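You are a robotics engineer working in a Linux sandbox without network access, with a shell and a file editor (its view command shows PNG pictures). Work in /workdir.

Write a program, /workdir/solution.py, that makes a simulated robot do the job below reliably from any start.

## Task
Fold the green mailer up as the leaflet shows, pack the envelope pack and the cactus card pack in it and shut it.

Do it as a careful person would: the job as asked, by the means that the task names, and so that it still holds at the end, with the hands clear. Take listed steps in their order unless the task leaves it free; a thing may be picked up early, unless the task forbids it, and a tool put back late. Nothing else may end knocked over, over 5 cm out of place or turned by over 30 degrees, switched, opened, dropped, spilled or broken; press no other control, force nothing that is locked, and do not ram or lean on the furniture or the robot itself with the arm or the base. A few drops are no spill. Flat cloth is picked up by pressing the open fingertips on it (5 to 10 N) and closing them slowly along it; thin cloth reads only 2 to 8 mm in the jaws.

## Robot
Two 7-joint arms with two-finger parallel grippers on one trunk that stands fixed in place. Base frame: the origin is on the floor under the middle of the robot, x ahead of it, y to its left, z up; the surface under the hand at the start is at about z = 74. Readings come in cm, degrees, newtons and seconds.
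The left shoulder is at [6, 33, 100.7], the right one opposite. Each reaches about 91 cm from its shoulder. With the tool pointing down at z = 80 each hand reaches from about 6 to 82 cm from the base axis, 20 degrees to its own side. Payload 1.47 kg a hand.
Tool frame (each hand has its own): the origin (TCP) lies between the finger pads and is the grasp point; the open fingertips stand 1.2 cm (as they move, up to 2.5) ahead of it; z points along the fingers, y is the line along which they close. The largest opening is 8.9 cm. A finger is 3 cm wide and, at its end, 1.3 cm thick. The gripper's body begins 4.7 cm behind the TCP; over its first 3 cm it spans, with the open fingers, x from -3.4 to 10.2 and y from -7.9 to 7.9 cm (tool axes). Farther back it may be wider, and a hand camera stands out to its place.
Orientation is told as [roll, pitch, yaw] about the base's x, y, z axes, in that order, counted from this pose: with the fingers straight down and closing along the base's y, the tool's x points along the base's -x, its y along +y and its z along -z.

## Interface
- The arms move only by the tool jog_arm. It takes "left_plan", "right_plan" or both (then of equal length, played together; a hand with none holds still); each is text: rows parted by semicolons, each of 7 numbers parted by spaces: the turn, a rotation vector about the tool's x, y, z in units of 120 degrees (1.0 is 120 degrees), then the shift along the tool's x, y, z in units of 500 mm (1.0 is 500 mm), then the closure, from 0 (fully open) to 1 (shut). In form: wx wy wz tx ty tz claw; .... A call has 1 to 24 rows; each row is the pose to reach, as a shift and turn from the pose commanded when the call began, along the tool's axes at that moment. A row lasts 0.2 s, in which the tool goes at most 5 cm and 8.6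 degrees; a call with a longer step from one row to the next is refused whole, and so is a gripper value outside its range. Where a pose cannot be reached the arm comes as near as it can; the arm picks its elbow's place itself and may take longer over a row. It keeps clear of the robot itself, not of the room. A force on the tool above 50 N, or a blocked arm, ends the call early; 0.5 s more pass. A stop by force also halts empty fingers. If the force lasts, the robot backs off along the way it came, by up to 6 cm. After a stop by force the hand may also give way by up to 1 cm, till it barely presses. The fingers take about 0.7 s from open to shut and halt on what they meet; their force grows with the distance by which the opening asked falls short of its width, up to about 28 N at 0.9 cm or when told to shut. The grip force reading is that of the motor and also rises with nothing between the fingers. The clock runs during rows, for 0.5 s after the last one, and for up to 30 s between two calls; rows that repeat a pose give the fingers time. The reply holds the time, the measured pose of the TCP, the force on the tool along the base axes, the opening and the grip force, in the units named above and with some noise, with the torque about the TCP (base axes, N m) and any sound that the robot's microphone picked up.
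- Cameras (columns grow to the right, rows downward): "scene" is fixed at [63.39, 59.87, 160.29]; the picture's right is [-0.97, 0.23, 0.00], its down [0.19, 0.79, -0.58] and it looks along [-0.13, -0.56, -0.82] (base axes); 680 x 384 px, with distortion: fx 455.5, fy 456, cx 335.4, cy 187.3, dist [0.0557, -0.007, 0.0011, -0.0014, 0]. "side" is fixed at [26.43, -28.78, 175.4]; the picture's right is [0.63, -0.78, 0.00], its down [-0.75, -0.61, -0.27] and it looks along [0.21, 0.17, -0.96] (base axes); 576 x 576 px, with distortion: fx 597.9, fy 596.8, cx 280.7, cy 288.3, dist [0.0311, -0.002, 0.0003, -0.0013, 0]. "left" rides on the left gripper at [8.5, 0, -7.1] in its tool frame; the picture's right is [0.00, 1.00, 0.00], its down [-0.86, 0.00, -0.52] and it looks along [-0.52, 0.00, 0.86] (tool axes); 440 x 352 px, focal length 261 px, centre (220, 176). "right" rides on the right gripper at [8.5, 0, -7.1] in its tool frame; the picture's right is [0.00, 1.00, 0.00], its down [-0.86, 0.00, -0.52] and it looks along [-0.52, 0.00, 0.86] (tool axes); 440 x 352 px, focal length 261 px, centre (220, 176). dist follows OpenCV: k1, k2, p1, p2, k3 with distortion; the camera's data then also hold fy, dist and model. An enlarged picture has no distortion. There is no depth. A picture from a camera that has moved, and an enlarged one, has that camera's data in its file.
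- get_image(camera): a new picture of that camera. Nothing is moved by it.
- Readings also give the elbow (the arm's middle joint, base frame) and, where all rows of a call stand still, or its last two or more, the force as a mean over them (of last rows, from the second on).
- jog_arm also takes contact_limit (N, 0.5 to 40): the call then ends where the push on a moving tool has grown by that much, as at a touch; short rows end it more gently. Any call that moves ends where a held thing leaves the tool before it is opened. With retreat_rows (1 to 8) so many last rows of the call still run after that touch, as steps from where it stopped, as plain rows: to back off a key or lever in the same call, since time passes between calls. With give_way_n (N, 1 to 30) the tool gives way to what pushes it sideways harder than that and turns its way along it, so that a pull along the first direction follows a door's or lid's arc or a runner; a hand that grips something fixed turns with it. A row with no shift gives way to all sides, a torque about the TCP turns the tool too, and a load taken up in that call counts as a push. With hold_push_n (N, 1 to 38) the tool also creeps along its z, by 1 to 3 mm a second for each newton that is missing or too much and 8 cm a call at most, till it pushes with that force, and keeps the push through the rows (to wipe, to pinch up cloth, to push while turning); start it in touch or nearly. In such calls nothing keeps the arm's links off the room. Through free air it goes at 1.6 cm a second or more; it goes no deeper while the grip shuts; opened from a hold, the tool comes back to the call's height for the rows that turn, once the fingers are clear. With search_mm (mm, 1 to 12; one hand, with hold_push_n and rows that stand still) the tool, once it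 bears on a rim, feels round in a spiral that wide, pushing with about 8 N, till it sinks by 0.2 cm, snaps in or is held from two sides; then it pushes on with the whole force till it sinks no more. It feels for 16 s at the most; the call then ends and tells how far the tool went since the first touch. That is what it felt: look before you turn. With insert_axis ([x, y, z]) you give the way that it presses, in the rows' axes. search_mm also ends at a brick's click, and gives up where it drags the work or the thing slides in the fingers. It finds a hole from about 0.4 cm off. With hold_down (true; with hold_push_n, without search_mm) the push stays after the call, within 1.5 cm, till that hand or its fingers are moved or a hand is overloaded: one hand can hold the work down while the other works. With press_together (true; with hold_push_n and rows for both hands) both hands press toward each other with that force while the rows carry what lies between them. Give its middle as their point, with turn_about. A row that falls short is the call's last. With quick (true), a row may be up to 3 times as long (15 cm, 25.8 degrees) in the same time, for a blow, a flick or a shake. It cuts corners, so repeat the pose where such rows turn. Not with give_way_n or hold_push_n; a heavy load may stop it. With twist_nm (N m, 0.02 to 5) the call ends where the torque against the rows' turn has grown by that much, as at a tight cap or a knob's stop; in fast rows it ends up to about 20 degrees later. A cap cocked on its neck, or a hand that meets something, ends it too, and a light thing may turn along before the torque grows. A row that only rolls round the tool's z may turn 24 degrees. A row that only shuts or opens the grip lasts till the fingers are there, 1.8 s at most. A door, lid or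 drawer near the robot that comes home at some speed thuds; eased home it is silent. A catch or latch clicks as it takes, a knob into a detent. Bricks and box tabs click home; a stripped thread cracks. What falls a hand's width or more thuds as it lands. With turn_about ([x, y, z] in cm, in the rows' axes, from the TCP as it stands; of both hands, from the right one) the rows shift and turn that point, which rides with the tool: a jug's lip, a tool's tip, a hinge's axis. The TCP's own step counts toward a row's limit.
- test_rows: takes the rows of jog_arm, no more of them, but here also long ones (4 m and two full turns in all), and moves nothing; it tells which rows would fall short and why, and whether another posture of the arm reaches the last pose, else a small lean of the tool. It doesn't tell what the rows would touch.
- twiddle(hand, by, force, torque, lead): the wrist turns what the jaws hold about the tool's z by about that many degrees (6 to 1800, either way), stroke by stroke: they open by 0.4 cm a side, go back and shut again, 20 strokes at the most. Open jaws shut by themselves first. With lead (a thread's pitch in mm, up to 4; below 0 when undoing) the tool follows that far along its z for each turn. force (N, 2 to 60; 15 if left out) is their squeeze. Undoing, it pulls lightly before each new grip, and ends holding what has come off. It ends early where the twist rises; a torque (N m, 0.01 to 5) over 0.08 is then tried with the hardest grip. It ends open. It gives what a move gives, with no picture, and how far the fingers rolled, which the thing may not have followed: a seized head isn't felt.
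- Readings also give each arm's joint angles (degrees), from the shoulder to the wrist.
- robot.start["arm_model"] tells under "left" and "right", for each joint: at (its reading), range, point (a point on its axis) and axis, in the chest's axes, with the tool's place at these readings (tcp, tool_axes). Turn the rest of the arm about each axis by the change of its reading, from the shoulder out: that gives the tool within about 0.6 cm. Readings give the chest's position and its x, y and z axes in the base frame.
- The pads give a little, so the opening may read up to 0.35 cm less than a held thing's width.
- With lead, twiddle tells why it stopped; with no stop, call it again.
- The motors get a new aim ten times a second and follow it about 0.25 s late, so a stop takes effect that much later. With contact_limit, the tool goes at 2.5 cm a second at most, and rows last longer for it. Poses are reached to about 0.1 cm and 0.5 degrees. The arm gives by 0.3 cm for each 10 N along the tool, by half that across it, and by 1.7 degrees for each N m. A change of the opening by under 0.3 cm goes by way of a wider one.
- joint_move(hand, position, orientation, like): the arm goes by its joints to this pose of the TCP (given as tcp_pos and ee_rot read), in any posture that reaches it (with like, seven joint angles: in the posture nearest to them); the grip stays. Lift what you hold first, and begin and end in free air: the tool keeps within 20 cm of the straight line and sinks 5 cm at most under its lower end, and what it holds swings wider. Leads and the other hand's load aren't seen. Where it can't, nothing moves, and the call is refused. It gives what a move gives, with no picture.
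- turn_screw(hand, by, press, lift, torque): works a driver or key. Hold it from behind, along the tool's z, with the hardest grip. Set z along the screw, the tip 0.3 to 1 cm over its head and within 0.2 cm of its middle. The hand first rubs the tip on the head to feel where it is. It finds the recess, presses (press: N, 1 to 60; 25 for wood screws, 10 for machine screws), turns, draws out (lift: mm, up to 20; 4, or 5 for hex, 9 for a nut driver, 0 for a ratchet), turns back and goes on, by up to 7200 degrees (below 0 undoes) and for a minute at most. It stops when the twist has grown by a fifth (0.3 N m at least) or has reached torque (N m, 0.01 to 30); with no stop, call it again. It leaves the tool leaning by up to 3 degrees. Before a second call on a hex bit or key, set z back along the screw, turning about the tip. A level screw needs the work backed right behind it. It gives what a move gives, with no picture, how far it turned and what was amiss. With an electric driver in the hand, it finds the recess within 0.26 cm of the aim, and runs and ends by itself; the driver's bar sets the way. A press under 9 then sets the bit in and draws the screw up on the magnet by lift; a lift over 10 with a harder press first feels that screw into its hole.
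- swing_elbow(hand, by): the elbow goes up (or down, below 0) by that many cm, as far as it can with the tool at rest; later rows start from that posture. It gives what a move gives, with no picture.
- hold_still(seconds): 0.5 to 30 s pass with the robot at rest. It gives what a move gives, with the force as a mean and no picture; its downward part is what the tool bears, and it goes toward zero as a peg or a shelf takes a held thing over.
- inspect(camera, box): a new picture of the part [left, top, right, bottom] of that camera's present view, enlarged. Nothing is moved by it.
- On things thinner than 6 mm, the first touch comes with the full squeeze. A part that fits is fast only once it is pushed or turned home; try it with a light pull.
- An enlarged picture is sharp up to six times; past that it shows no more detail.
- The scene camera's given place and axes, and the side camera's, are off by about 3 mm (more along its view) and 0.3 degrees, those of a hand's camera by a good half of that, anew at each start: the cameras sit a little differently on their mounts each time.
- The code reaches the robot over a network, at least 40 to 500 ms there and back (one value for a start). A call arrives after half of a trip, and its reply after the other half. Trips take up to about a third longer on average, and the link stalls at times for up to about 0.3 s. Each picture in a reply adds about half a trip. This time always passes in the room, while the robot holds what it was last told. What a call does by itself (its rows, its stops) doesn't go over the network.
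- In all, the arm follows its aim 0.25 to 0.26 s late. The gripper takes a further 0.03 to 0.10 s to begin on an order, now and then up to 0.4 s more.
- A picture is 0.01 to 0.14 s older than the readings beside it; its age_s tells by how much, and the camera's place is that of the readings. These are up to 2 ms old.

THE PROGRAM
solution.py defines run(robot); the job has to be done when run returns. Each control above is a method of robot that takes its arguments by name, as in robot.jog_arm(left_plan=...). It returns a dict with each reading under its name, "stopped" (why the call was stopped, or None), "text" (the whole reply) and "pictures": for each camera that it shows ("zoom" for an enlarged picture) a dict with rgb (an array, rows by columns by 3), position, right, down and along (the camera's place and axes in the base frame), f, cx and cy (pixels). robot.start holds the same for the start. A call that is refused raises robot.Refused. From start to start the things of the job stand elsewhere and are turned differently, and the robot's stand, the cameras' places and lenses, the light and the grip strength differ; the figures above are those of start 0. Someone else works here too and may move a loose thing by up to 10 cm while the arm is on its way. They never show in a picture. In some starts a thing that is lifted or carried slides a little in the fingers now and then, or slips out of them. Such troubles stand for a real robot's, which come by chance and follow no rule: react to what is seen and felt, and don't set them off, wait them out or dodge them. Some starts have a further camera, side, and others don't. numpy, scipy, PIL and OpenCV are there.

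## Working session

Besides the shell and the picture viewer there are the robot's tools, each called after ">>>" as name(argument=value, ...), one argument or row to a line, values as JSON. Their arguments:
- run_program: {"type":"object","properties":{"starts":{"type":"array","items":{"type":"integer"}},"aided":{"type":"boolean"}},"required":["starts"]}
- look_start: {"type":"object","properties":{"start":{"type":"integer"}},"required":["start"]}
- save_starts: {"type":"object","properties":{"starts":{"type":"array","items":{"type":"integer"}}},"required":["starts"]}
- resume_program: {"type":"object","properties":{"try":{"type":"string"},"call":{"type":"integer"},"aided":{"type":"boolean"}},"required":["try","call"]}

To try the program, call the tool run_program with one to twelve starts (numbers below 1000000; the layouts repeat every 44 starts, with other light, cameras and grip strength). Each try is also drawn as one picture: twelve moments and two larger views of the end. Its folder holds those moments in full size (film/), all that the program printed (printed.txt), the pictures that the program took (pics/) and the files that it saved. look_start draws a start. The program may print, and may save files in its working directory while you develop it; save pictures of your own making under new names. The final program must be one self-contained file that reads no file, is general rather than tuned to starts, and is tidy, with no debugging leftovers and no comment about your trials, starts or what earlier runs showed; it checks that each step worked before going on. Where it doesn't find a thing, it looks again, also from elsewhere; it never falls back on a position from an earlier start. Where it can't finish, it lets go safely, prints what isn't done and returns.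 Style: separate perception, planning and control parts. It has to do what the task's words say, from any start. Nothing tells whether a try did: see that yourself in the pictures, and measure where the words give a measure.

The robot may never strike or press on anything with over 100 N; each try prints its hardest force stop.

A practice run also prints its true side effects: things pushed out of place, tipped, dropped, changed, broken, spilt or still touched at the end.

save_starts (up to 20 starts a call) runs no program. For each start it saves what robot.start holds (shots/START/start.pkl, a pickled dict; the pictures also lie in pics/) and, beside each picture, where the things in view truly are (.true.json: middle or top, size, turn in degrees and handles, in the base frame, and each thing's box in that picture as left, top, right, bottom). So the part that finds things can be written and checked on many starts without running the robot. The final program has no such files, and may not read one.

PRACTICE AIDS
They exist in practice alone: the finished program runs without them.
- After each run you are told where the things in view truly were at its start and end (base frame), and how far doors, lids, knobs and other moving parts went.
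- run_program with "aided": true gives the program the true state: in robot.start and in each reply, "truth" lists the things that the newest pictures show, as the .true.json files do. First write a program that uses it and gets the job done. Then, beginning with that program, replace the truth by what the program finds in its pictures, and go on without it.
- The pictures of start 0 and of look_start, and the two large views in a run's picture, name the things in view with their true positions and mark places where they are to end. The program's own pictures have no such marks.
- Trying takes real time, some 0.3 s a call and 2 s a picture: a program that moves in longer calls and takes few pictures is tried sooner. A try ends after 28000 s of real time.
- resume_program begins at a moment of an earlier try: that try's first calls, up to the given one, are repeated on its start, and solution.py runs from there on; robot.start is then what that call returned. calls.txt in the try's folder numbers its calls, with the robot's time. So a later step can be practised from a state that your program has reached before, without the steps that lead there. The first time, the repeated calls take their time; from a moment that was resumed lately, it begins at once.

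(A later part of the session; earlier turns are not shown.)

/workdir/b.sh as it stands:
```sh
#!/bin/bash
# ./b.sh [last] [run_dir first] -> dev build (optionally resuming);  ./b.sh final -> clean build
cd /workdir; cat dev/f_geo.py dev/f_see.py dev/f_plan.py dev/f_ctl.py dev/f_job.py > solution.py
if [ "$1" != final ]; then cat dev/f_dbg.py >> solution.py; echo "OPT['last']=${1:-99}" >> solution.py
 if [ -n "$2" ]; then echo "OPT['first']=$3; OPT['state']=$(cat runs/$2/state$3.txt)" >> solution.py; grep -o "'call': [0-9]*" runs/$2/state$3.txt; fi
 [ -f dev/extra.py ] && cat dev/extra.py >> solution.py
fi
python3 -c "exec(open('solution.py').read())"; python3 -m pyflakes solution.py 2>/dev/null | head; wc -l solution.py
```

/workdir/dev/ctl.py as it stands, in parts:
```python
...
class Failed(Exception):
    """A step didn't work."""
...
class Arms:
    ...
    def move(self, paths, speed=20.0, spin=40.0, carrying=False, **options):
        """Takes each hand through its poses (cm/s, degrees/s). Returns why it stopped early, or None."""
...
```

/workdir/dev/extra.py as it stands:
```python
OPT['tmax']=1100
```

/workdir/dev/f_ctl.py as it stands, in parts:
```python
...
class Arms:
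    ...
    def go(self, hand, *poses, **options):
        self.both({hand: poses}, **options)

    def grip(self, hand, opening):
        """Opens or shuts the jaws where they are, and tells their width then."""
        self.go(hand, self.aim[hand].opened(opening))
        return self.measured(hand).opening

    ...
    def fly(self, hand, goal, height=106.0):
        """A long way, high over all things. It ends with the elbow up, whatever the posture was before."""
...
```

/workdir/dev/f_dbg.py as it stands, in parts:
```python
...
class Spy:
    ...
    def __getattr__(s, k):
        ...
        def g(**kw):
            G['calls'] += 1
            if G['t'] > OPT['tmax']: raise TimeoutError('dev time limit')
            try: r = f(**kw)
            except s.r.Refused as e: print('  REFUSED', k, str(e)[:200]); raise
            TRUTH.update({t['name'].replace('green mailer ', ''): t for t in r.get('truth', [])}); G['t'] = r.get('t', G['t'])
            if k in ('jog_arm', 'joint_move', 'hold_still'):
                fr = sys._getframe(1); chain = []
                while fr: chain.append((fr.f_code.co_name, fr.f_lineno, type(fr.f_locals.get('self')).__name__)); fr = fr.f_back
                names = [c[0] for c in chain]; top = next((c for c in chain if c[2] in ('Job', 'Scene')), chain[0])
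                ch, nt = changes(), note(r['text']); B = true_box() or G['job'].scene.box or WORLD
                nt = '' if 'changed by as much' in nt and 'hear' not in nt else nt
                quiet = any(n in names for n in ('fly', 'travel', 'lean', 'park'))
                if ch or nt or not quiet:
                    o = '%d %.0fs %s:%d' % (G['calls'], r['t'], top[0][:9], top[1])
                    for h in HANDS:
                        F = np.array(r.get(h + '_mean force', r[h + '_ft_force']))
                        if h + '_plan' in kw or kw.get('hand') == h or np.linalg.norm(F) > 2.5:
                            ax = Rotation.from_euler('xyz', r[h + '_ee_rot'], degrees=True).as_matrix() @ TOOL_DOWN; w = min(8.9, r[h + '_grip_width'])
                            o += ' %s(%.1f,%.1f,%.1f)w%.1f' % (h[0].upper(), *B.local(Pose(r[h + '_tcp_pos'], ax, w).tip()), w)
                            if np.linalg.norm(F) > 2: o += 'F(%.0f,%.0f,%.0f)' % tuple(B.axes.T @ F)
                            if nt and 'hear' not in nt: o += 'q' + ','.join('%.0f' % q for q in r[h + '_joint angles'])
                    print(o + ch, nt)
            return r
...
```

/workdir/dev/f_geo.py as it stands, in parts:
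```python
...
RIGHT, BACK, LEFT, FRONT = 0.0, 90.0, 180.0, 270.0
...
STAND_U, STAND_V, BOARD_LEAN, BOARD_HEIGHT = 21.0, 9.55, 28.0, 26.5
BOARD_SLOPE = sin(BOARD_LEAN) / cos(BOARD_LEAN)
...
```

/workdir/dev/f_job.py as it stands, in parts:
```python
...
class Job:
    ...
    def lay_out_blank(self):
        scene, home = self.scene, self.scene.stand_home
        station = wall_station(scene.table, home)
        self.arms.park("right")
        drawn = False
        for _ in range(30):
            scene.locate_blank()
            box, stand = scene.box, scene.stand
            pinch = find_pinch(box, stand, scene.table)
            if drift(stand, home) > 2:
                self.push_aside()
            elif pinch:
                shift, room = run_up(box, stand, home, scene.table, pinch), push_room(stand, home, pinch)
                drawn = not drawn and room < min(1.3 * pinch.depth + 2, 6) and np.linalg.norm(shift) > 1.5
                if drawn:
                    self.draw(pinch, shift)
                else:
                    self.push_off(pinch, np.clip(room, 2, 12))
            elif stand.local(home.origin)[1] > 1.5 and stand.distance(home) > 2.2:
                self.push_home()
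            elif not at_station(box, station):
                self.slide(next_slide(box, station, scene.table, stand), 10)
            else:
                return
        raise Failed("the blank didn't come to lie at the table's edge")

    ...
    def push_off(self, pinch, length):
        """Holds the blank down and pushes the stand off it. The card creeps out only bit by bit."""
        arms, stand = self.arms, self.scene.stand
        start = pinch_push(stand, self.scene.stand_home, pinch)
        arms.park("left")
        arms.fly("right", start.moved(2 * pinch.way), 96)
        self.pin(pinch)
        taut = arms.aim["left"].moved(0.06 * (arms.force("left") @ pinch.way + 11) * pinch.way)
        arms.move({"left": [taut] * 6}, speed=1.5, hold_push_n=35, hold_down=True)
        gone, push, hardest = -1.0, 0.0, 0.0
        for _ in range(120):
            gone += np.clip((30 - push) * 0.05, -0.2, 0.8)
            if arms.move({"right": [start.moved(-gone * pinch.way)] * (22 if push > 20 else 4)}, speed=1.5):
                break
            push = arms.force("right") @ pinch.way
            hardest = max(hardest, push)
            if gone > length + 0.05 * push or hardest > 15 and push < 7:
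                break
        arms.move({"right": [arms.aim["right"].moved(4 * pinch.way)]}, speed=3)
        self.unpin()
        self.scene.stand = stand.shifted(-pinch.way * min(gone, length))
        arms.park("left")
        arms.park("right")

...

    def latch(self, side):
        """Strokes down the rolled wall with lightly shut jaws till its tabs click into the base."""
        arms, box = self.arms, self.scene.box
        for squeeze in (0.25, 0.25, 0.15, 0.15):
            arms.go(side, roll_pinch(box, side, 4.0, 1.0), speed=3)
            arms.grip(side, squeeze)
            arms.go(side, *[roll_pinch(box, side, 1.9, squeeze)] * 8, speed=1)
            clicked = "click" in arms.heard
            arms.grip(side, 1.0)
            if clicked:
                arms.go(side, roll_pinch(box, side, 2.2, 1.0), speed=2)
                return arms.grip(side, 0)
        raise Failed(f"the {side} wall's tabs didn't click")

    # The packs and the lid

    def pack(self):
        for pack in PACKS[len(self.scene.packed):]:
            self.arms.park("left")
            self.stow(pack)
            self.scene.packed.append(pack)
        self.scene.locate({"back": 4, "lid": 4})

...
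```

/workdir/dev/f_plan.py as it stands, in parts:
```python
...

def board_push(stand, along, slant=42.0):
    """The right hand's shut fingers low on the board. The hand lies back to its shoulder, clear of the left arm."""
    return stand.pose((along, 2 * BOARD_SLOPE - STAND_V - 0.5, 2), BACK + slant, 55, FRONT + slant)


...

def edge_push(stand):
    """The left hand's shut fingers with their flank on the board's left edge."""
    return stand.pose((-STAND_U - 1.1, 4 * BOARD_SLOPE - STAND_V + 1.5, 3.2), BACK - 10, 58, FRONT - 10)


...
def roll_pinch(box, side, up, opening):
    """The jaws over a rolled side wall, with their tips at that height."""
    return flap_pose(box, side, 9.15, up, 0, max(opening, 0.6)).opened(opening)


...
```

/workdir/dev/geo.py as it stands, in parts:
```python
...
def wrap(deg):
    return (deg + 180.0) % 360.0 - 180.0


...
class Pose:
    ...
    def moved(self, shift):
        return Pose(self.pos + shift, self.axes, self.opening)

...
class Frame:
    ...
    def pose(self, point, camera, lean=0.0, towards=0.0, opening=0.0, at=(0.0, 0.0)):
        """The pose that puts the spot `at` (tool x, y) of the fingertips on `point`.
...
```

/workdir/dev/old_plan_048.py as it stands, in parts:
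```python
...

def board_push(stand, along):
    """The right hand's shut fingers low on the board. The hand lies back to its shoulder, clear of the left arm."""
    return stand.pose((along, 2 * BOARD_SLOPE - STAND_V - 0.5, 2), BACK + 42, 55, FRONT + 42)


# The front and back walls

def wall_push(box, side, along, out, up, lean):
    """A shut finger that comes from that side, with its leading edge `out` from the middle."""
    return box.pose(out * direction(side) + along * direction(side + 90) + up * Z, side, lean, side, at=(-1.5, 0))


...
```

```bash
cd /workdir; for s in 3 12 14 5; do echo == $s; python3 dev/cyc.py runs/054_start$s/log.txt 30 2>&1; done; grep "!!!!\|REFUS\|stopped" runs/054_start12/log.txt | cut -c1-260
```

```text
== 3
   4       F 0 stand 82.3,-6.7|-98 E 75.8,15.4 box|-116 rel -18 E@box 7.4,20.8 lid 0.0-0.9,rw 0.9-3.6
  61       F 0 stand 82.1,-7.0|-98 E 75.6,15.1 box|-122 rel -24 E@box 7.5,20.4 lid 0.0-0.8,rw 0.8-3.8
  95 draw  F 0 stand 72.9,-0.5|-91 E 63.7,20.7 box|-121 rel -30 E@box 7.5,19.8 lid 0.0-0.9,rw 0.9-4.1
 112 asid  F 0 stand 72.9,-4.3|-90 E 63.4,16.7 box|-121 rel -31 E@box 7.3,19.7 lid 0.0-1.1,rw 1.1-4.2
 504 off   F27 stand 82.0,-5.0|-88 E 71.7,15.7 box|-122 rel -34 E@box 7.2,22.8 lid 0.0-0.9
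 535 draw  F 0 stand 77.4,-2.4|-84 E 65.7,17.5 box|-123 rel -39 E@box 7.2,22.5 lid 0.0-1.3
 551 asid  F 0 stand 77.9,-5.8|-83 E 65.9,13.9 box|-122 rel -39 E@box 7.7,22.3 lid 0.0-0.8,rw 0.8-0.8
 697 off   F29 stand 81.2,-7.1|-86 E 70.2,13.2 box|-118 rel -32 E@box 7.9,27.2 
 742 off   F 0 stand 82.5,-7.6|-89 E 72.6,13.2 box|-118 rel -29 E@box 6.7,29.3 
 780 slide F 0 stand 82.5,-7.5|-89 E 72.6,13.3 box|-58 rel 31 E@box 25.4,10.7 
 803 slide F 0 stand 82.5,-7.6|-89 E 72.6,13.2 box|-9 rel 80 E@box 25.8,-3.0 
 823 slide F 0 stand 82.6,-7.5|-89 E 72.7,13.3 box|-3 rel 86 E@box 23.4,-6.4 
== 12
   4       F 0 stand 86.6,-2.0|-87 E 76.0,18.5 box|-119 rel -32 E@box 0.0,21.7 lid 0.0-3.1,tuck 3.1-9.2
  72       F 0 stand 86.7,-2.1|-87 E 76.1,18.4 box|-119 rel -32 E@box 0.1,21.8 lid 0.0-2.9,tuck 2.9-9.2
 101 draw  F 0 stand 81.6,-0.3|-86 E 70.6,20.0 box|-117 rel -31 E@box 0.0,22.0 lid 0.0-2.6,tuck 2.6-9.1
 408 off   F28 stand 81.4,-2.3|-100 E 75.6,20.0 box|-117 rel -17 E@box -1.5,25.9 tuck 0.0-8.7
 464 off   F18 stand 78.6,-3.3|-112 E 77.6,19.7 box|-121 rel -9 E@box -2.2,27.0 tuck 0.0-9.1
 483 draw  F 0 stand 75.9,-1.9|-108 E 73.3,21.0 box|-121 rel -13 E@box -1.9,26.4 tuck 0.0-8.9
 554 off   F19 stand 72.7,-2.7|-125 E 76.9,20.0 box|-125 rel 0 E@box -2.1,28.2 tuck 0.0-9.3
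     passed its limit at 63 N (the readings are from after the stop); the commanded pose is now the measured one')
 567 off   F 7 stand 65.4,20.5|-106 E 62.0,43.3 box|-108 rel -2 E@box -1.5,28.9 
 592 asid  F 0 stand 62.8,10.9|-101 E 57.4,33.3 box|-105 rel -4 E@box -1.9,27.5 tuck 0.0-9.2
 610 asid  F 0 stand 62.4,7.9|-102 E 57.4,30.4 box|-106 rel -4 E@box -2.1,27.6 tuck 0.0-9.2
     passed its limit at 50 N (the readings are from after the stop); the commanded pose is now the measured one')
 623 off   F 1 stand 63.5,9.8|-99 E 57.4,32.0 box|-104 rel -5 E@box -2.1,27.5 tuck 0.0-9.2
 641 asid  F 0 stand 63.5,6.7|-98 E 57.0,28.8 box|-103 rel -5 E@box -1.9,27.3 tuck 0.0-9.2
 728 off   F19 stand 72.6,30.7|-60 E 53.8,44.1 box|-79 rel -19 E@box -13.4,22.1 tuck 5.9-20.4
 770 asid  F 0 stand 86.5,-3.3|-73 E 71.2,14.0 box|-94 rel -21 E@box -1.7,26.2 tuck 0.0-7.2
    898 < fly:919 < pin:1231 < push_off:1253 < lay_out_blank:1211 Failed('the left arm was stopped: out of reach')
 792       F 0 stand 86.4,-3.5|-73 E 71.1,13.8 box|-94 rel -21 E@box -1.5,26.1 tuck 0.0-7.4
    898 < fly:919 < pin:1231 < push_off:1253 < lay_out_blank:1211 Failed('the left arm was stopped: out of reach')
== 14
   4       F 0 stand 76.7,9.0|-88 E 66.4,29.7 box|-6 rel 82 E@box 16.9,-2.4 ri 0.0-3.2
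  52       F 0 stand 76.9,8.9|-88 E 66.6,29.6 box|-6 rel 82 E@box 17.1,-2.5 ri 0.0-3.1
  80 draw  F 0 stand 69.7,11.8|-87 E 59.1,32.3 box|-4 rel 83 E@box 17.3,-2.3 ri 0.0-3.2
 315 off   F27 stand 79.2,13.7|-87 E 68.6,34.2 box|-1 rel 86 E@box 25.6,-2.2 
 338 asid  F 0 stand 79.4,9.1|-87 E 68.8,29.6 box|-1 rel 86 E@box 25.9,-6.8 
 360 slide F 0 stand 79.2,9.2|-87 E 68.6,29.7 box|1 rel 88 E@box 28.8,-1.5 
== 5
   4       F 0 stand 85.6,-5.0|-96 E 78.3,16.9 box|-134 rel -38 E@box -6.8,20.4 lid 0.0-4.9,tuck 4.9-13.6
  78       F 0 stand 85.5,-4.9|-96 E 78.2,17.0 box|-134 rel -38 E@box -6.8,20.2 lid 0.0-5.1,tuck 5.1-13.9
 110 draw  F 0 stand 74.8,0.3|-93 E 66.4,21.8 box|-131 rel -38 E@box -6.6,20.1 lid 0.0-5.3,tuck 5.3-14.1
 125 asid  F 0 stand 75.0,-2.2|-92 E 66.2,19.1 box|-131 rel -39 E@box -6.7,20.2 lid 0.0-5.0,tuck 5.0-13.5
 613 off   F29 stand 81.0,-4.5|-100 E 75.2,17.8 box|-128 rel -28 E@box -10.3,28.4 
 641 home  F 0 stand 85.1,-3.8|-91 E 75.9,17.4 box|-128 rel -37 E@box -10.4,29.2 
 677 slide F 0 stand 85.3,-3.9|-91 E 76.1,17.3 box|-87 rel 4 E@box 14.6,24.7 
 708 slide F 0 stand 85.2,-3.8|-91 E 76.0,17.4 box|-27 rel 64 E@box 28.0,2.9 
 731 slide F 0 stand 85.3,-3.8|-91 E 76.1,17.4 box|-1 rel 90 E@box 27.6,-7.5 
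213 542s push_off:1259 L(12.7,3.7,0.3)w0.0F(-6,10,35)q13,14,2,139,-2,24,92 R(-3.3,28.9,3.2)w0.0F(9,-24,7)q46,90,-26,30,27,7,4 GM(52.0,34.2,74.1|-124) EP(62.7,-27.5,74.8|-83) stopped in row 23 (left hand): the force on the tool passed its limit at 50 N (the rea
228 567s push_off:1252 R(16.1,49.2,24.3)w0.0F(2,-1,3)q52,61,-25,45,-14,29,45 GM(34.1,50.8,73.5|-108/4) stopped in row 2 (right hand): the force on the tool passed its limit at 63 N (the readings are from after the
!!!! both:862 < go:865 < fly:918 < push_off:1252 < lay_out_blank:1211 Failed('the right arm was stopped: stopped in row 2 (right hand): the force on the tool passed its limit at 63 N (the readings are from after the stop); the commanded pose is now the measure
254 623s push_off:1252 R(40.0,43.5,26.3)w0.0F(1,1,2)q33,7,-10,107,-13,46,52 GM(30.2,36.6,72.9|-104/7) ML(63.5,10.1,87.3|-99) stopped (right hand): the force on the tool passed its limit at 50 N (the readings are from after the stop); t
!!!! fly:916 < push_off:1252 < lay_out_blank:1211 Failed('the right arm was stopped: stopped (right hand): the force on the tool passed its limit at 50 N (the readings are from after the stop); the commanded pose is now the measured one')
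  REFUSED joint_move it found no way there; nothing moved
  REFUSED joint_move it found no way there; nothing moved
  REFUSED joint_move it found no way there; nothing moved
!!!! both:862 < go:865 < travel:898 < fly:919 < pin:1231 < push_off:1253 < lay_out_blank:1211 Failed('the left arm was stopped: out of reach')
  REFUSED joint_move it found no way there; nothing moved
  REFUSED joint_move it found no way there; nothing moved
  REFUSED joint_move it found no way there; nothing moved
!!!! both:862 < go:865 < travel:898 < fly:919 < pin:1231 < push_off:1253 < lay_out_blank:1211 Failed('the left arm was stopped: out of reach')
Not done from laying out the blank on: the left arm was stopped: out of reach
```

```bash
cd /workdir; grep -n "pinch t=\|push_off" runs/054_start12/log.txt | cut -c1-170 | awk 'NR<8 || NR%4==0' | head -50; grep "pinch t=" runs/054_start{5,3,14}/log.txt | cut -c1-150; grep -c . runs/054_start3/log.txt; grep "stopped" runs/054_start3/log.txt | grep "50 N" | cut -c1-250
```

```text
40:  * pinch t=81 way 169 depth 7.1 middle 4.7 hold [11.1  1.3] dist 24
48:  * pinch t=107 way 170 depth 7.1 middle 4.7 hold [11.1  1.3] dist 24
49:73 114s push_off:1252 R(1.4,20.7,21.0)w7.4 ML(81.7,-0.1,87.3|-86) 
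51:82 128s push_off:1255 L(11.4,1.3,0.1)w0.0F(-3,3,34) 
52:83 130s push_off:1259 L(11.4,1.3,0.1)w0.0F(-3,2,35) R(0.4,22.5,2.0)w0.0F(3,-3,2) 
53:84 132s push_off:1259 L(11.4,1.3,0.1)w0.0F(-3,3,35) R(0.4,22.5,2.0)w0.0F(10,-10,4) 
54:85 134s push_off:1259 L(11.4,1.5,0.2)w0.0F(-4,5,34) R(0.1,22.5,2.0)w0.0F(13,-18,6) 
55:86 139s push_off:1259 L(11.4,1.4,-0.1)w0.0F(-5,7,34) R(0.2,22.7,1.9)w0.0F(13,-20,7) 
59:90 159s push_off:1259 L(11.3,1.3,0.1)w0.0F(-6,11,33) R(0.2,22.9,2.0)w0.0F(12,-26,8) 
63:94 179s push_off:1259 L(11.4,1.4,0.1)w0.0F(-7,13,34) R(0.1,23.1,2.0)w0.0F(10,-26,8) 
67:98 199s push_off:1259 L(11.6,1.3,0.1)w0.0F(-7,14,33) R(0.1,23.3,2.0)w0.0F(11,-27,9) 
71:102 219s push_off:1259 L(11.5,1.3,0.0)w0.0F(-8,14,34) R(-0.1,23.5,2.1)w0.0F(10,-26,9) 
75:106 239s push_off:1259 L(11.5,1.2,0.0)w0.0F(-8,15,34) R(-0.1,23.7,2.1)w0.0F(12,-28,9) 
79:110 258s push_off:1259 L(11.5,1.2,0.0)w0.0F(-8,15,34) R(-0.1,23.7,2.1)w0.0F(10,-27,9) 
83:114 278s push_off:1259 L(11.6,1.2,0.2)w0.0F(-7,15,34) R(-0.2,24.3,2.2)w0.0F(8,-26,9) 
87:118 298s push_off:1259 L(11.6,1.0,0.2)w0.0F(-7,14,34) R(-0.4,24.6,2.1)w0.0F(10,-26,10) 
91:122 318s push_off:1259 L(11.6,1.0,0.2)w0.0F(-7,14,34) R(-0.5,24.9,2.1)w0.0F(9,-26,10) 
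95:126 338s push_off:1259 L(11.7,0.9,0.2)w0.0F(-7,15,34) R(-0.6,25.3,2.1)w0.0F(9,-27,10) 
99:130 358s push_off:1259 L(11.7,0.9,0.2)w0.0F(-7,15,34) R(-0.7,25.6,2.3)w0.0F(10,-27,11) 
103:134 378s push_off:1259 L(11.7,0.9,0.2)w0.0F(-6,15,34) R(-0.8,26.0,2.2)w0.0F(9,-27,10) 
107:138 395s push_off:1265 L(11.8,0.8,0.2)w0.0F(-4,13,36) R(0.4,24.4,2.1)w0.0 
117:161 433s push_off:1259 L(11.9,1.1,0.2)w0.0F(-3,1,34) R(-1.3,26.1,2.1)w0.0F(8,-13,6) 
121:165 447s push_off:1259 L(11.9,1.0,0.2)w0.0F(-7,10,33) R(-1.6,27.5,2.2)w0.0F(4,-18,6) 
126:172 458s push_off:1269 R(-0.6,25.6,30.6)w0.0 GM(52.8,31.3,74.2|-119) 
141:195 496s push_off:1252 R(-0.6,24.6,20.5)w0.0 ML(75.8,-1.8,87.3|-108) 
147:206 516s push_off:1259 L(12.4,4.0,0.2)w0.0F(-2,4,34) R(-1.5,26.4,2.1)w0.0F(9,-16,4) 
151:210 530s push_off:1259 L(12.4,4.1,0.1)w0.0F(-5,9,34) R(-2.4,28.2,2.6)w0.0F(6,-17,5) EP(63.2,-26.9,74.8|-86) ML(73.3,-2.2,87.3|-121) 
155:214 544s push_off:1265 R(-1.6,25.1,3.0)w0.0 
162:227 566s push_off:1252 R(16.3,48.7,24.4)w0.0F(6,11,35) GM(34.6,50.7,73.6|-108/4) ML(64.9,21.3,87.3|-107) 
174:  * pinch t=599 way 151 depth 1.3 middle 4.8 hold [-6.3 15. ] dist 15
185:  * pinch t=631 way 153 depth 1.4 middle 4.8 hold [-6.3 15.4] dist 15
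194:282 673s push_off:1259 L(-6.1,16.2,0.2)w0.0F(9,1,36) R(-1.4,27.8,2.3)w0.0F(-0,-8,4) 
198:286 680s push_off:1259 L(-6.3,16.0,0.2)w0.0F(4,5,33) R(-0.7,28.4,2.9)w0.2F(-2,-21,10) GM(30.6,31.8,73.1|-99/6) ML(66.6,8.8,87.4|-92) 
202:290 697s push_off:1259 L(-6.2,15.9,0.2)w0.0F(1,8,34) R(3.0,29.2,3.1)w0.2F(-2,-20,12) GM(32.0,29.3,72.9|-89/7) ML(71.6,12.9,87.4|-82) 
206:294 706s push_off:1259 L(-6.1,15.4,0.1)w0.0F(0,5,35) R(5.6,29.8,3.2)w0.2F(-4,-17,12) ML(74.5,15.9,87.5|-74/1) 
210:298 713s push_off:1259 L(-6.6,14.2,0.2)w0.0F(2,1,36) R(7.8,30.3,3.2)w0.1F(-4,-17,11) ML(77.2,18.2,87.4|-67) 
214:302 724s push_off:1259 L(-6.9,13.5,0.0)w0.0F(2,4,35) R(9.4,31.4,3.0)w0.0F(-4,-19,10) ML(79.6,19.7,87.3|-61) 
228:  * pinch t=776 way 179 depth 2.5 middle 3.7 hold [11.1  2.5] dist 27
runs/054_start5/log.txt:  * pinch t=85 way 168 depth 6.4 middle 6.8 hold [11.9  2.5] dist 26
runs/054_start5/log.txt:  * pinch t=115 way 171 depth 6.4 middle 6.8 hold [11.1  3.7] dist 24
runs/054_start5/log.txt:  * pinch t=131 way 172 depth 6.3 middle 6.7 hold [11.1  3.7] dist 24
runs/054_start3/log.txt:  * pinch t=69 way 158 depth 8.5 middle 1.9 hold [13.1  0.1] dist 21
runs/054_start3/log.txt:  * pinch t=100 way 161 depth 8.9 middle 1.9 hold [13.1  0.1] dist 21
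runs/054_start3/log.txt:  * pinch t=117 way 162 depth 9.2 middle 2.0 hold [13.1  0.1] dist 21
runs/054_start3/log.txt:  * pinch t=516 way 172 depth 6.5 middle 0.3 hold [17.6  0.4] dist 25
runs/054_start3/log.txt:  * pinch t=541 way 172 depth 6.8 middle 0.4 hold [17.6  0.8] dist 24
runs/054_start3/log.txt:  * pinch t=556 way 173 depth 6.9 middle 0.4 hold [18.   0.8] dist 24
runs/054_start3/log.txt:  * pinch t=710 way 174 depth 1.4 middle -0.0 hold [17.6  2.4] dist 27
runs/054_start14/log.txt:  * pinch t=60 way 172 depth 4.1 middle 1.3 hold [-11.1  -2.7] dist 29
runs/054_start14/log.txt:  * pinch t=86 way 165 depth 4.1 middle 1.4 hold [-10.7   2.1] dist 29
212
256 742s unpin:1235 L(17.8,2.2,0.2)w0.0q20,11,4,143,-2,24,101 stopped in row 2 (left hand): the force on the tool passed its limit at 50 N (the readings are from after the 
```

```bash
cd /workdir; python3 - <<'E'
p=open('dev/f_plan.py').read()
a=p.index('def board_push('); b=p.index('def edge_push')
p=p[:a]+'''def board_push(stand, along):
    """The right hand's shut fingers low on the board. The hand lies back to its shoulder, clear of the left arm."""
    return stand.pose((along, 2 * BOARD_SLOPE - STAND_V - 0.5, 2), BACK + 44, 55, FRONT + 44)


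def pinch_push(stand, home, pinch):
    """On the clamped stretch, and off its middle to the side that turns the stand straight."""
    return board_push(stand, max(pinch.middle[0] - 1.5 - np.clip(0.2 * wrap(stand.yaw - home.yaw), -3, 3), 0.6 - STAND_U))


'''+p[b:]
open('dev/f_plan.py','w').write(p)
j=open('dev/f_job.py').read()
j=j.replace('room < min(1.3 * pinch.depth + 2, 6)','room < min(pinch.depth + 1.5, 3.5)').replace('np.clip(room, 2, 12)','np.clip(room, 1.5, 4)').replace('for _ in range(30):\n            scene.locate_blank','for _ in range(60):\n            scene.locate_blank')
j=j.replace('''        arms.fly("right", start.moved(2 * pinch.way), 96)
''','''        arms.fly("right", start.moved(7 * pinch.way), 96)
        arms.go("right", start.moved(2 * pinch.way))
''')
open('dev/f_job.py','w').write(j)
E
awk '/#### 7/,0' runs/048_start8/log.txt | cut -c1-230 | head -70
```

```text
#### 7 rolling the right wall call 223 t=411
  * confirm call 228 [435.8   6.4] err(0.15,0.05|-0.2)
229 420s take_wall:1259 R(4.3,-5.7,3.1)w4.0 
230 422s take_wall:1260 R(4.2,-5.9,3.0)w0.2 GM(50.5,2.9,74.1|-90) 
  * confirm call 234 [385.9   3.2] err(-0.05,0.05|-0.2)
235 427s take_wall:1259 L(-10.1,3.0,4.1)w4.0 
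236 428s take_wall:1260 L(-10.0,3.0,4.0)w0.2 
237 430s roll_righ:1294 L(-10.1,1.9,3.0)w0.2F(-0,-1,2) bw=85 
238 431s roll_righ:1295 L(-10.0,1.9,2.9)w0.2 
242 436s roll_righ:1296 L(-10.0,1.8,2.8)w0.2F(-2,-3,8) R(4.2,-5.9,3.1)w4.0 
243 437s roll_righ:1296 L(-10.1,1.8,2.8)w0.2F(-0,-1,8) R(7.3,-6.0,9.4)w4.0 
247 446s roll:1311 L(-10.3,1.9,2.3)w0.2F(0,0,5) GM(50.7,3.6,77.8|-89/24) fw=86 low=24 lbe=73 
248 449s roll:1312 L(-10.2,1.9,2.3)w0.2F(-0,1,3) R(11.9,-2.4,10.8)w4.1 rfe=81 row=51 rbe=83 
249 451s roll:1315 L(-10.0,1.8,2.7)w0.2F(1,-0,3) R(11.2,-1.8,5.6)w4.1 GM(50.5,3.0,74.3|-91/1) lfe=75 low=10 rfe=89 row=89 rbe=89 
250 453s roll:1317 L(-9.8,1.6,2.8)w0.2F(-2,0,5) R(8.9,-1.1,5.7)w4.7F(3,-0,1) GM(50.2,3.5,74.1|-94) lfe=78 riw=10 rwt=38 lbe=78 
251 454s roll:1320 L(-9.8,1.6,2.8)w0.2F(-2,1,4) R(8.2,-1.3,5.4)w4.1F(2,-0,3) riw=28 rwt=70 rfe=96 
252 456s roll:1320 L(-9.9,1.5,2.8)w0.2F(-2,1,5) R(7.9,-1.3,3.9)w3.7 fw=81 riw=74 rwt=62 rfe=89 
253 457s roll:1320 L(-10.0,1.7,2.9)w0.2F(1,0,4) R(8.3,-1.6,2.7)w2.4F(-1,2,1) GM(50.3,3.0,74.1|-92) riw=103 rwt=57 
254 458s roll:1323 L(-9.9,1.6,2.9)w0.2F(0,0,4) R(8.5,-1.8,2.6)w1.5 lfe=76 riw=112 lbe=75 
255 459s roll:1324 L(-9.8,2.6,2.8)w3.0 GM(50.0,3.0,74.1|-89) riw=116 rwt=54 
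256 461s roll:1324 L(-10.8,-0.6,8.6)w3.0 
257 462s latch:1333 R(8.8,-1.5,4.1)w0.9 GM(49.8,3.0,75.1|-90/10) riw=120 
258 464s latch:1334 R(8.9,-1.5,4.1)w0.6 riw=123 
259 468s latch:1335 R(9.0,-1.8,2.4)w0.6F(-0,-2,11) GM(50.2,3.1,74.1|-90) rwt=58 
260 470s latch:1337 R(8.7,-2.0,2.3)w1.0 riw=120 
261 471s latch:1333 R(8.7,-1.4,3.9)w1.0 GM(49.8,2.9,75.1|-91/9) 
262 472s latch:1334 R(8.9,-1.3,3.9)w0.7 riw=123 
263 477s latch:1335 R(8.9,-1.8,2.3)w0.7F(0,-4,11) GM(50.3,3.0,74.1|-90) 
264 478s latch:1337 R(8.6,-1.8,2.2)w1.0 riw=120 rwt=55 
265 480s latch:1333 R(8.7,-1.3,4.1)w1.0 GM(49.9,2.9,75.2|-91/8) 
266 481s latch:1334 R(8.9,-1.5,4.1)w0.7 riw=124 
267 485s latch:1335 R(8.8,-1.8,2.3)w0.7F(-1,-2,7) GM(50.3,3.1,74.1|-90) 
268 487s latch:1337 R(8.8,-1.8,2.3)w0.7 
269 488s latch:1333 R(8.9,-1.8,3.9)w0.7 GM(50.2,3.1,75.6|-90/1) 
270 489s latch:1334 R(8.9,-1.9,3.9)w0.7 
271 493s latch:1335 R(8.8,-1.9,2.4)w0.7F(1,-2,9) GM(50.4,3.0,74.1|-90) 
272 495s latch:1337 R(8.8,-1.9,2.4)w0.7 
!!!! latch:1341 < roll:1325 < roll_right_wall:1298 Failed("the right wall's tabs didn't click")
273 496s hands_off:1061 L(-10.9,-1.1,8.7)w5.0 
274 498s hands_off:1062 L(-12.2,-4.7,16.0)w5.0 
275 499s hands_off:1061 R(7.8,-1.8,2.4)w2.8 GM(50.2,2.1,74.1|-89) riw=106 rwt=48 
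276 501s hands_off:1062 R(7.3,-0.4,9.4)w2.8 GM(46.4,1.3,78.3|-90/28) riw=104 
280 507s hands_off:1065 R(3.7,7.4,29.6)w2.7 GM(38.0,-7.5,79.5|-52/68) riw=74 rwt=31 rfe=80 row=51 rbe=75 bw=73 
  * fit call 288 v2 s2 err(10.22,0.50|-60.7) q0.167 back 146/73 lid 18/-7 ro -86/51 rt -2/31 ri -8/74 
  * fit call 288 v2 s6 err(2.61,7.27|-97.6) q0.175 back 94/73 lid -36/-7 ro -74/51 rt -4/31 ri -25/74 
  * fit call 294 v2 s2 err(9.51,-0.75|-61.0) q0.156 back 134/73 lid 8/-7 ro -88/51 rt 0/31 ri -5/74 
  * fit call 294 v2 s6 err(5.17,1.38|-78.2) q0.162 back 105/73 lid -14/-7 ro 98/51 rt 7/31 ri 9/74 
  * fit call 304 v2 s2 err(10.20,0.50|-60.8) q0.166 back 145/73 lid 19/-7 ro -89/51 rt -7/31 ri -1/74 
  * fit call 304 v2 s6 err(2.50,6.92|-95.9) q0.163 back 87/73 lid -26/-7 ro 93/51 rt 26/31 ri -17/74 
  * fit call 310 v2 s2 err(9.19,-0.83|-61.6) q0.144 back 138/73 lid 1/-7 ro 92/51 rt -0/31 ri 7/74 
  * fit call 310 v2 s6 err(5.03,1.05|-78.4) q0.165 back 109/73 lid -21/-7 ro 99/51 rt 17/31 ri -4/74 
  * fit call 320 v2 s2 err(10.38,0.66|-60.7) q0.166 back 144/73 lid 20/-7 ro -89/51 rt -7/31 ri -3/74 
  * fit call 320 v2 s6 err(2.62,6.44|-94.3) q0.165 back 93/73 lid -33/-7 ro 93/51 rt 53/31 ri -45/74 
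  * fit call 326 v2 s2 err(9.09,0.85|-67.0) q0.176 back 123/73 lid -6/-7 ro 91/51 rt 41/31 ri 43/74 
  * fit call 326 v2 s6 err(5.18,1.37|-78.2) q0.167 back 104/73 lid -14/-7 ro 97/51 rt 10/31 ri 6/74 
Not done from rolling the right wall on: the mailer doesn't look as it should
```

```bash
cd /workdir; for r in 048_start6 048_start10 047_start7; do echo == $r; awk '/#### 7/,/#### 9/' runs/$r/log.txt | cut -c1-200 | grep -v "^  \* conf" | head -48; done
```

```text
== 048_start6
#### 7 rolling the right wall call 199 t=371
205 380s take_wall:1259 R(4.2,-6.0,3.1)w4.0 
206 382s take_wall:1260 R(4.2,-5.9,3.1)w0.2 
211 389s take_wall:1259 L(-10.2,3.5,4.4)w4.0 
212 390s take_wall:1260 L(-10.1,3.5,4.4)w0.2 
213 392s roll_righ:1294 L(-10.0,2.0,3.1)w0.2F(2,-2,0) R(4.1,-5.9,3.1)w0.2F(-2,1,-0) bw=87 
214 393s roll_righ:1295 L(-10.0,2.0,3.1)w0.2 
219 399s roll_righ:1296 L(-10.0,1.8,3.0)w0.2F(-1,-3,9) R(4.3,-5.9,3.0)w4.0 
220 400s roll_righ:1296 L(-10.1,1.9,3.0)w0.2F(-1,-3,9) R(7.3,-6.2,9.5)w4.0 
224 409s roll:1311 L(-10.4,2.0,2.5)w0.2F(0,3,6) GM(50.0,3.4,77.8|-90/24) low=24 fw=86 
225 412s roll:1312 L(-10.3,1.9,2.5)w0.2F(-0,1,8) R(12.2,-2.1,10.9)w4.2F(2,0,1) riw=7 rwt=107 row=21 
226 415s roll:1315 L(-10.1,2.0,3.1)w0.2F(-1,0,8) R(10.9,-1.4,5.7)w4.2 GM(49.8,2.7,74.6|-92/3) low=9 rwt=100 rbe=86 row=44 rfe=81 
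227 417s roll:1317 L(-9.9,1.8,3.1)w0.2F(0,-0,7) R(8.1,-1.3,5.7)w4.4 riw=2 rwt=64 rbe=89 row=89 rfe=89 
228 419s roll:1320 L(-9.8,1.8,3.1)w0.2F(0,-1,8) R(7.8,-1.2,5.4)w4.0F(1,1,2) GM(49.6,2.9,74.1|-94) lbe=77 riw=9 rwt=87 
229 421s roll:1320 L(-9.8,1.9,3.1)w0.2F(1,-1,7) R(7.7,-1.3,4.0)w3.6 riw=29 rwt=101 
230 422s roll:1320 L(-9.9,2.0,3.1)w0.2F(2,-1,6) R(8.2,-1.4,2.7)w2.4 riw=57 
231 423s roll:1323 L(-10.0,1.9,3.1)w0.2F(1,-1,8) R(8.4,-1.6,2.6)w1.6F(-3,3,0) riw=72 rwt=94 
232 425s roll:1324 L(-9.8,2.5,3.0)w3.0 GM(49.4,2.7,74.2|-90/1) lbe=74 riw=77 rwt=91 
233 427s roll:1324 L(-10.8,-0.7,8.8)w3.0 
234 428s latch:1333 R(8.7,-1.5,4.0)w1.0q97,27,-58,134,32,20,16 riw=105 rwt=73 stopped in row 3 (right hand): the held thing left the tool; the commanded pose is now the measured one
235 430s latch:1333 R(8.7,-1.5,4.1)w1.0 
236 431s latch:1334 R(8.9,-1.5,4.1)w0.6 
237 436s latch:1335 R(8.9,-1.1,3.0)w0.7F(1,-5,24) riw=91 rwt=90 heard: click, click
238 437s latch:1337 R(8.9,-1.1,3.0)w1.0 
239 438s latch:1339 R(8.9,-1.6,1.8)w1.0 
240 439s latch:1340 R(8.9,-1.6,1.9)w0.6 
#### 8 rolling the left wall call 240 t=439
241 440s look:950 L(-10.8,-0.9,23.7)w3.0 bw=84 
  * fit call 244 v1 s2 err(-0.21,-0.11|0.3) q0.000 back 83/84 lid -7/-8 
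247 450s roll:1311 R(8.8,-1.9,1.8)w0.6 GM(49.6,1.7,77.9|-90/25) 
248 453s roll:1312 L(-12.3,-2.1,11.0)w4.2 lbe=81 lfe=82 lwt=3 low=44 
249 455s roll:1315 L(-10.9,-2.1,5.7)w4.2 R(8.9,-1.8,1.9)w0.6 GM(49.6,2.7,74.2|-90) lbe=90 lfe=90 low=90 
250 457s roll:1317 L(-8.3,-2.1,5.9)w4.6F(-2,-0,-0) R(8.9,-1.8,1.8)w0.6F(4,0,0) lbe=108 lfe=110 liw=11 lwt=44 
251 458s roll:1320 L(-7.7,-2.3,5.3)w4.0 lbe=91 lfe=91 lwt=87 
252 460s roll:1320 L(-7.4,-2.2,4.0)w3.7 liw=33 lwt=93 
253 461s roll:1320 L(-8.0,-2.3,2.5)w2.4 liw=62 
254 462s roll:1323 L(-8.5,-2.2,2.5)w1.5 liw=78 lwt=90 
255 464s roll:1324 R(8.8,-1.6,1.9)w3.0 
256 464s roll:1324 R(8.8,-3.7,8.6)w3.0 
257 466s latch:1333 L(-8.7,-2.1,3.8)w0.9 GM(49.3,2.7,74.9|-91/4) liw=102 lwt=75 
258 467s latch:1334 L(-8.9,-2.1,3.9)w0.6 liw=106 
259 472s latch:1335 L(-8.9,-2.5,2.5)w0.6F(-1,-6,16) GM(49.7,2.5,74.1|-91) liw=98 lwt=82 
260 473s latch:1337 L(-8.8,-2.5,2.5)w1.0 
261 475s latch:1333 L(-8.8,-2.5,4.0)w1.0 
262 476s latch:1334 L(-8.9,-2.5,4.0)w0.7 
263 481s latch:1335 L(-8.9,-2.1,2.8)w0.6F(1,-4,22) liw=90 lwt=90 heard: click, click
264 482s latch:1337 L(-8.9,-2.1,2.8)w0.9 
265 483s latch:1339 L(-8.8,-2.7,2.2)w0.9 
== 048_start10
#### 7 rolling the right wall call 227 t=392
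233 401s take_wall:1259 R(4.3,-5.8,3.2)w3.9 
234 402s take_wall:1260 R(4.3,-5.9,3.1)w0.2 
239 408s take_wall:1259 L(-10.0,3.2,4.2)w3.9 
240 410s take_wall:1260 L(-10.0,3.2,4.1)w0.2 
241 411s roll_righ:1294 L(-10.0,1.9,3.0)w0.2F(1,-2,1) bw=86 
242 412s roll_righ:1295 L(-10.0,1.9,3.0)w0.2 
247 418s roll_righ:1296 L(-10.0,2.0,3.0)w0.2F(-1,-4,9) R(4.3,-6.0,3.2)w4.0 
248 419s roll_righ:1296 L(-9.9,1.8,3.0)w0.2F(-0,-3,9) R(7.4,-6.5,9.6)w4.0 GM(50.6,2.8,74.1|-90) 
252 427s roll:1311 L(-10.3,1.7,2.5)w0.2F(-0,2,6) GM(50.6,3.5,77.8|-90/24) low=24 fw=86 
253 430s roll:1312 L(-10.4,1.9,2.4)w0.2F(-3,0,8) R(12.3,-1.8,11.0)w4.3F(4,1,3) rwt=108 row=22 
254 433s roll:1315 L(-10.2,2.1,3.1)w0.3F(-4,1,8) R(11.6,-1.9,5.4)w4.3F(5,-2,-2) GM(50.4,2.9,74.8|-91/4) riw=8 row=27 low=10 
255 434s roll:1317 L(-9.8,1.8,3.0)w0.2F(-1,-2,10) R(8.4,-1.4,5.7)w4.4 GM(50.3,3.1,74.1|-92) riw=2 rwt=64 row=87 rbe=89 rfe=89 
256 436s roll:1320 L(-9.8,1.6,3.0)w0.2F(-1,-2,9) R(7.8,-1.3,5.3)w4.1F(-1,1,2) riw=17 rwt=76 row=90 rfe=98 
257 438s roll:1320 L(-9.8,1.7,3.0)w0.2F(-1,-1,8) R(7.8,-1.6,4.0)w3.6 riw=45 rwt=87 rfe=89 
258 439s roll:1320 L(-9.9,1.6,3.0)w0.2F(-0,-0,8) R(8.2,-1.8,2.7)w2.5 riw=58 rwt=100 
259 440s roll:1323 L(-9.9,1.7,3.0)w0.2F(-1,-0,9) R(8.3,-1.9,2.7)w1.7F(-3,2,-0) riw=66 
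260 441s roll:1324 L(-10.0,1.9,3.0)w3.0 R(8.4,-1.8,2.6)w1.7F(-1,1,3) 
261 442s roll:1324 L(-11.0,-1.2,8.5)w3.0 R(8.4,-2.0,2.6)w1.7F(0,-1,6) 
262 444s latch:1333 R(8.4,-1.8,4.0)w2.3 riw=98 rwt=76 
263 445s latch:1334 R(8.9,-2.0,4.0)w0.6 riw=107 rwt=73 
264 449s latch:1335 R(8.9,-1.6,2.9)w0.6F(1,-4,21) riw=90 rwt=91 heard: click, click
265 451s latch:1337 R(8.9,-1.6,2.9)w0.9 
266 452s latch:1339 R(8.9,-2.0,2.2)w0.9 
267 453s latch:1340 R(8.8,-2.0,2.2)w0.6 
#### 8 rolling the left wall call 267 t=453
  * fit call 271 v1 s2 err(-0.11,-0.17|-0.1) q0.008 back 83/84 lid -6/-7 
274 464s roll:1311 R(8.9,-2.0,2.1)w0.6 GM(50.4,2.3,77.9|-90/25) 
275 467s roll:1312 L(-12.1,-2.0,10.7)w4.2 lbe=82 low=45 lfe=82 
276 469s roll:1315 L(-11.0,-2.1,5.7)w4.2 R(8.8,-2.1,2.2)w0.6 GM(50.4,3.0,74.1|-90) lbe=90 low=90 lfe=90 
277 471s roll:1317 L(-8.3,-1.9,5.8)w4.6 R(8.9,-2.1,2.1)w0.6F(2,-1,4) lbe=103 liw=11 lwt=48 lfe=105 
278 473s roll:1320 L(-7.6,-2.1,5.3)w4.0 R(9.0,-2.1,2.1)w0.6F(2,-0,5) lbe=90 lwt=86 lfe=90 
279 474s roll:1320 L(-7.5,-2.1,4.1)w3.7 R(8.8,-2.0,2.1)w0.6F(0,1,3) liw=31 lwt=95 
280 475s roll:1320 L(-8.0,-2.1,2.7)w2.5 R(8.8,-2.1,2.2)w0.6F(1,1,4) liw=59 
281 476s roll:1323 L(-8.3,-2.0,2.7)w1.5F(-2,-0,1) R(8.9,-2.1,2.2)w0.6F(2,0,4) liw=75 lwt=91 
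282 478s roll:1324 R(8.6,-1.9,2.0)w3.0 liw=91 lwt=78 
283 479s roll:1324 R(8.6,-3.9,8.9)w3.0 
284 480s latch:1333 L(-8.6,-1.9,4.0)w1.1 GM(50.3,3.0,74.9|-90/6) liw=96 
285 481s latch:1334 L(-8.9,-1.9,4.0)w0.6 liw=107 lwt=74 
286 485s latch:1335 L(-9.0,-2.0,2.7)w0.6F(-1,-5,17) GM(50.7,2.7,74.1|-90) liw=91 lwt=89 heard: click, click
287 487s latch:1337 L(-9.0,-2.0,2.6)w1.0 
288 488s latch:1339 L(-8.9,-2.3,2.2)w1.0 
289 489s latch:1340 L(-8.8,-2.4,2.2)w0.6 
290 490s roll_left:1303 L(-8.9,-2.4,2.2)w3.0 
291 491s roll_left:1303 L(-8.8,-4.6,9.8)w3.0 
  * fit call 299 v2 s2 err(-0.38,0.05|-0.1) q0.007 back 82/85 lid -4/-7 
#### 9 packing call 299 t=503
== 047_start7
#### 7 rolling the right wall call 217 t=436
222 446s take_wall:1156 R(4.5,-5.7,3.0)w3.9 
223 448s take_wall:1157 R(4.5,-5.7,2.9)w0.2 
226 454s take_wall:1156 L(-9.8,3.5,4.2)w3.9 
227 455s take_wall:1157 L(-10.0,3.6,4.1)w0.2 
228 457s roll_righ:1191 L(-10.0,2.1,3.0)w0.2 bw=87 
229 458s roll_righ:1192 L(-10.0,2.0,3.0)w0.2q39,16,-15,146,-3,-8,13 stopped in row 2 (left hand): the force on the tool changed by as much as was asked; the commanded pose now lies on the row's line, 
232 462s roll_righ:1193 L(-9.9,2.1,2.9)w0.2F(-1,-3,8) R(4.5,-5.9,3.1)w4.0 
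233 464s roll_righ:1193 L(-9.9,2.3,2.9)w0.2F(-0,-2,7) R(7.6,-6.1,9.2)w4.0 
237 473s roll:1208 L(-10.2,2.2,2.5)w0.2F(0,1,6) GM(50.0,3.6,77.8|-91/24) fw=87 low=24 
238 476s roll:1209 L(-10.2,2.1,2.5)w0.2F(-1,0,5) R(12.2,-1.3,10.9)w4.2F(2,1,2) row=24 riw=6 rwt=108 
239 479s roll:1212 L(-10.1,2.3,3.1)w0.3F(-5,3,6) R(11.5,-1.2,5.6)w4.3F(3,-1,0) GM(49.8,2.9,74.7|-92/4) row=30 bw=84 low=10 
240 481s roll:1214 L(-9.7,2.2,3.1)w0.2F(-0,-1,6) R(8.5,-0.9,6.0)w4.6 GM(49.7,3.1,74.1|-93) rbe=89 row=85 riw=2 rwt=63 rfe=89 lbe=77 
241 483s roll:1217 L(-9.7,2.0,3.1)w0.2F(-0,-3,7) R(7.8,-0.8,5.5)w4.0F(-0,0,3) row=89 riw=16 rwt=78 rfe=96 
242 485s roll:1217 L(-9.7,2.2,3.1)w0.2F(0,-1,7) R(7.8,-1.0,4.0)w3.6 riw=46 rwt=85 rfe=89 fw=84 
243 486s roll:1217 L(-9.8,2.2,3.1)w0.2F(-0,-1,7) R(8.2,-1.2,2.6)w2.4 riw=71 rwt=88 
244 487s roll:1220 L(-9.8,2.2,3.1)w0.2F(-1,-0,6) R(8.4,-1.2,2.5)w1.6F(-2,2,0) riw=74 rwt=93 
245 489s roll:1221 L(-9.7,2.9,3.0)w3.0 GM(49.6,2.9,74.1|-90) 
246 490s roll:1221 L(-10.8,-0.5,8.9)w3.0 lbe=74 
247 492s latch:1230 R(8.7,-1.0,4.0)w1.0q96,27,-57,134,32,21,15 GM(49.3,2.8,74.8|-90/6) riw=99 rwt=76 stopped in row 3 (right hand): the held thing left the tool; the commanded pose is now the measured
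248 493s latch:1230 R(8.6,-0.9,4.0)w1.0 
249 495s latch:1231 R(8.8,-0.9,3.9)w0.6 riw=107 rwt=73 
250 499s latch:1232 R(8.9,-1.2,2.5)w0.6F(-0,-3,14) GM(49.6,3.1,74.1|-90) riw=92 rwt=89 heard: click, click
251 501s latch:1234 R(8.9,-1.2,2.5)w1.0 
252 502s latch:1236 R(8.9,-1.5,2.1)w1.0 
253 503s latch:1237 R(8.8,-1.5,2.1)w0.7 
#### 8 rolling the left wall call 253 t=503
  * fit call 257 v1 s2 err(-0.04,-0.18|-0.3) q0.000 back 85/86 lid -7/-8 
260 514s roll:1208 R(8.9,-1.4,2.2)w0.7 GM(49.6,2.0,78.0|-90/25) 
261 517s roll:1209 L(-12.1,-1.9,10.8)w4.2 lbe=82 low=45 lfe=82 
262 520s roll:1212 L(-10.8,-1.9,5.8)w4.2 R(8.9,-1.4,2.1)w0.7F(2,-0,4) GM(49.5,2.9,74.1|-90) lbe=90 low=90 lwt=4 lfe=90 liw=3 
263 522s roll:1214 L(-8.1,-1.8,6.1)w4.6F(-3,0,2) R(8.8,-1.3,2.1)w0.7F(2,-0,3) lbe=101 lwt=45 lfe=102 liw=11 
264 524s roll:1217 L(-7.5,-2.0,5.2)w4.0F(-2,-0,2) R(8.8,-1.3,2.1)w0.7F(2,-0,3) lbe=90 lwt=85 lfe=90 
265 526s roll:1217 L(-7.4,-1.8,4.1)w3.6F(-2,-0,1) R(8.8,-1.3,2.1)w0.7F(3,0,4) lwt=93 liw=34 
266 527s roll:1217 L(-8.0,-1.9,2.6)w2.4F(-0,-0,3) R(8.8,-1.3,2.1)w0.7F(2,0,3) liw=62 
267 528s roll:1220 L(-8.3,-1.8,2.6)w1.6F(-3,1,-1) R(8.8,-1.3,2.1)w0.7F(3,0,4) liw=74 
268 530s roll:1221 R(8.6,-1.1,2.1)w3.1 lwt=89 liw=80 
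269 531s roll:1221 R(8.5,-3.1,8.8)w3.1 
270 532s latch:1230 L(-8.4,-1.6,3.9)w1.1 GM(49.2,2.7,74.8|-91/5) lwt=78 liw=95 
271 533s latch:1231 L(-8.8,-1.6,4.0)w0.7 lwt=74 liw=106 
272 538s latch:1232 L(-8.9,-1.9,2.6)w0.7F(-2,-4,16) GM(49.6,2.6,74.1|-90) lwt=88 liw=92 heard: click, click
273 539s latch:1234 L(-8.9,-1.9,2.6)w0.9 
274 540s latch:1236 L(-8.9,-1.9,2.3)w0.9 
275 541s latch:1237 L(-8.9,-2.0,2.3)w0.7 
276 542s roll_left:1200 L(-9.0,-2.0,2.3)w3.0 
277 543s roll_left:1200 L(-9.0,-4.4,10.1)w3.0 
  * fit call 285 v2 s2 err(-0.23,-0.07|-0.3) q0.000 back 81/84 lid -5/-8 
#### 9 packing call 285 t=555
```

```bash
cd /workdir; ls runs/048_start8 runs/054_start3 | head -40; python3 - <<'E'
j=open('/workdir/dev/f_job.py').read()
a=j.index('    def latch(self, side):'); b=j.index('    # The packs and the lid')
j=j[:a]+'''    def latch(self, side):
        """Strokes down the rolled wall with the jaws shut harder each time, till its tabs click into the base."""
        arms, box = self.arms, self.scene.box
        for squeeze in (0.25, 0.15, 0.03, 0.03, 0.0, 0.0):
            arms.go(side, roll_pinch(box, side, 4.0, 1.2), speed=3)
            arms.grip(side, squeeze)
            arms.move({side: [roll_pinch(box, side, 1.5, squeeze)] * 8}, speed=1, contact_limit=36)
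            clicked = "click" in arms.heard
            arms.grip(side, 1.2)
            if clicked:
                arms.go(side, roll_pinch(box, side, 2.2, 1.2), speed=2)
                return arms.grip(side, 0)
        raise Failed(f"the {side} wall's tabs didn't click")

'''+j[b:]
open('/workdir/dev/f_job.py','w').write(j)
d=open('/workdir/dev/f_dbg.py').read()
d=d.replace("""                            if np.linalg.norm(F) > 2: o""","""                            if top[0] == 'latch': o += 'g%.0f' % r[h + '_grasp_force']
                            if np.linalg.norm(F) > 2: o""")
open('/workdir/dev/f_dbg.py','w').write(d)
E
echo "OPT['tmax']=1500" > dev/extra.py; ./b.sh 8 048_start8 7
```

```text
runs/048_start8:
calls.txt
confirm125.pkl
confirm155.pkl
confirm172.pkl
confirm200.pkl
confirm228.pkl
confirm234.pkl
confirm85.pkl
film.png
log.txt
printed.txt
solution.py
state0.txt
state1.txt
state2.txt
state3.txt
state4.txt
state5.txt
state6.txt
state7.txt

runs/054_start3:
calls.txt
film
film.png
log.txt
pics
printed.txt
solution.py
state0.txt
state1.txt
state2.txt
state3.txt
'call': 223
1660 solution.py
```

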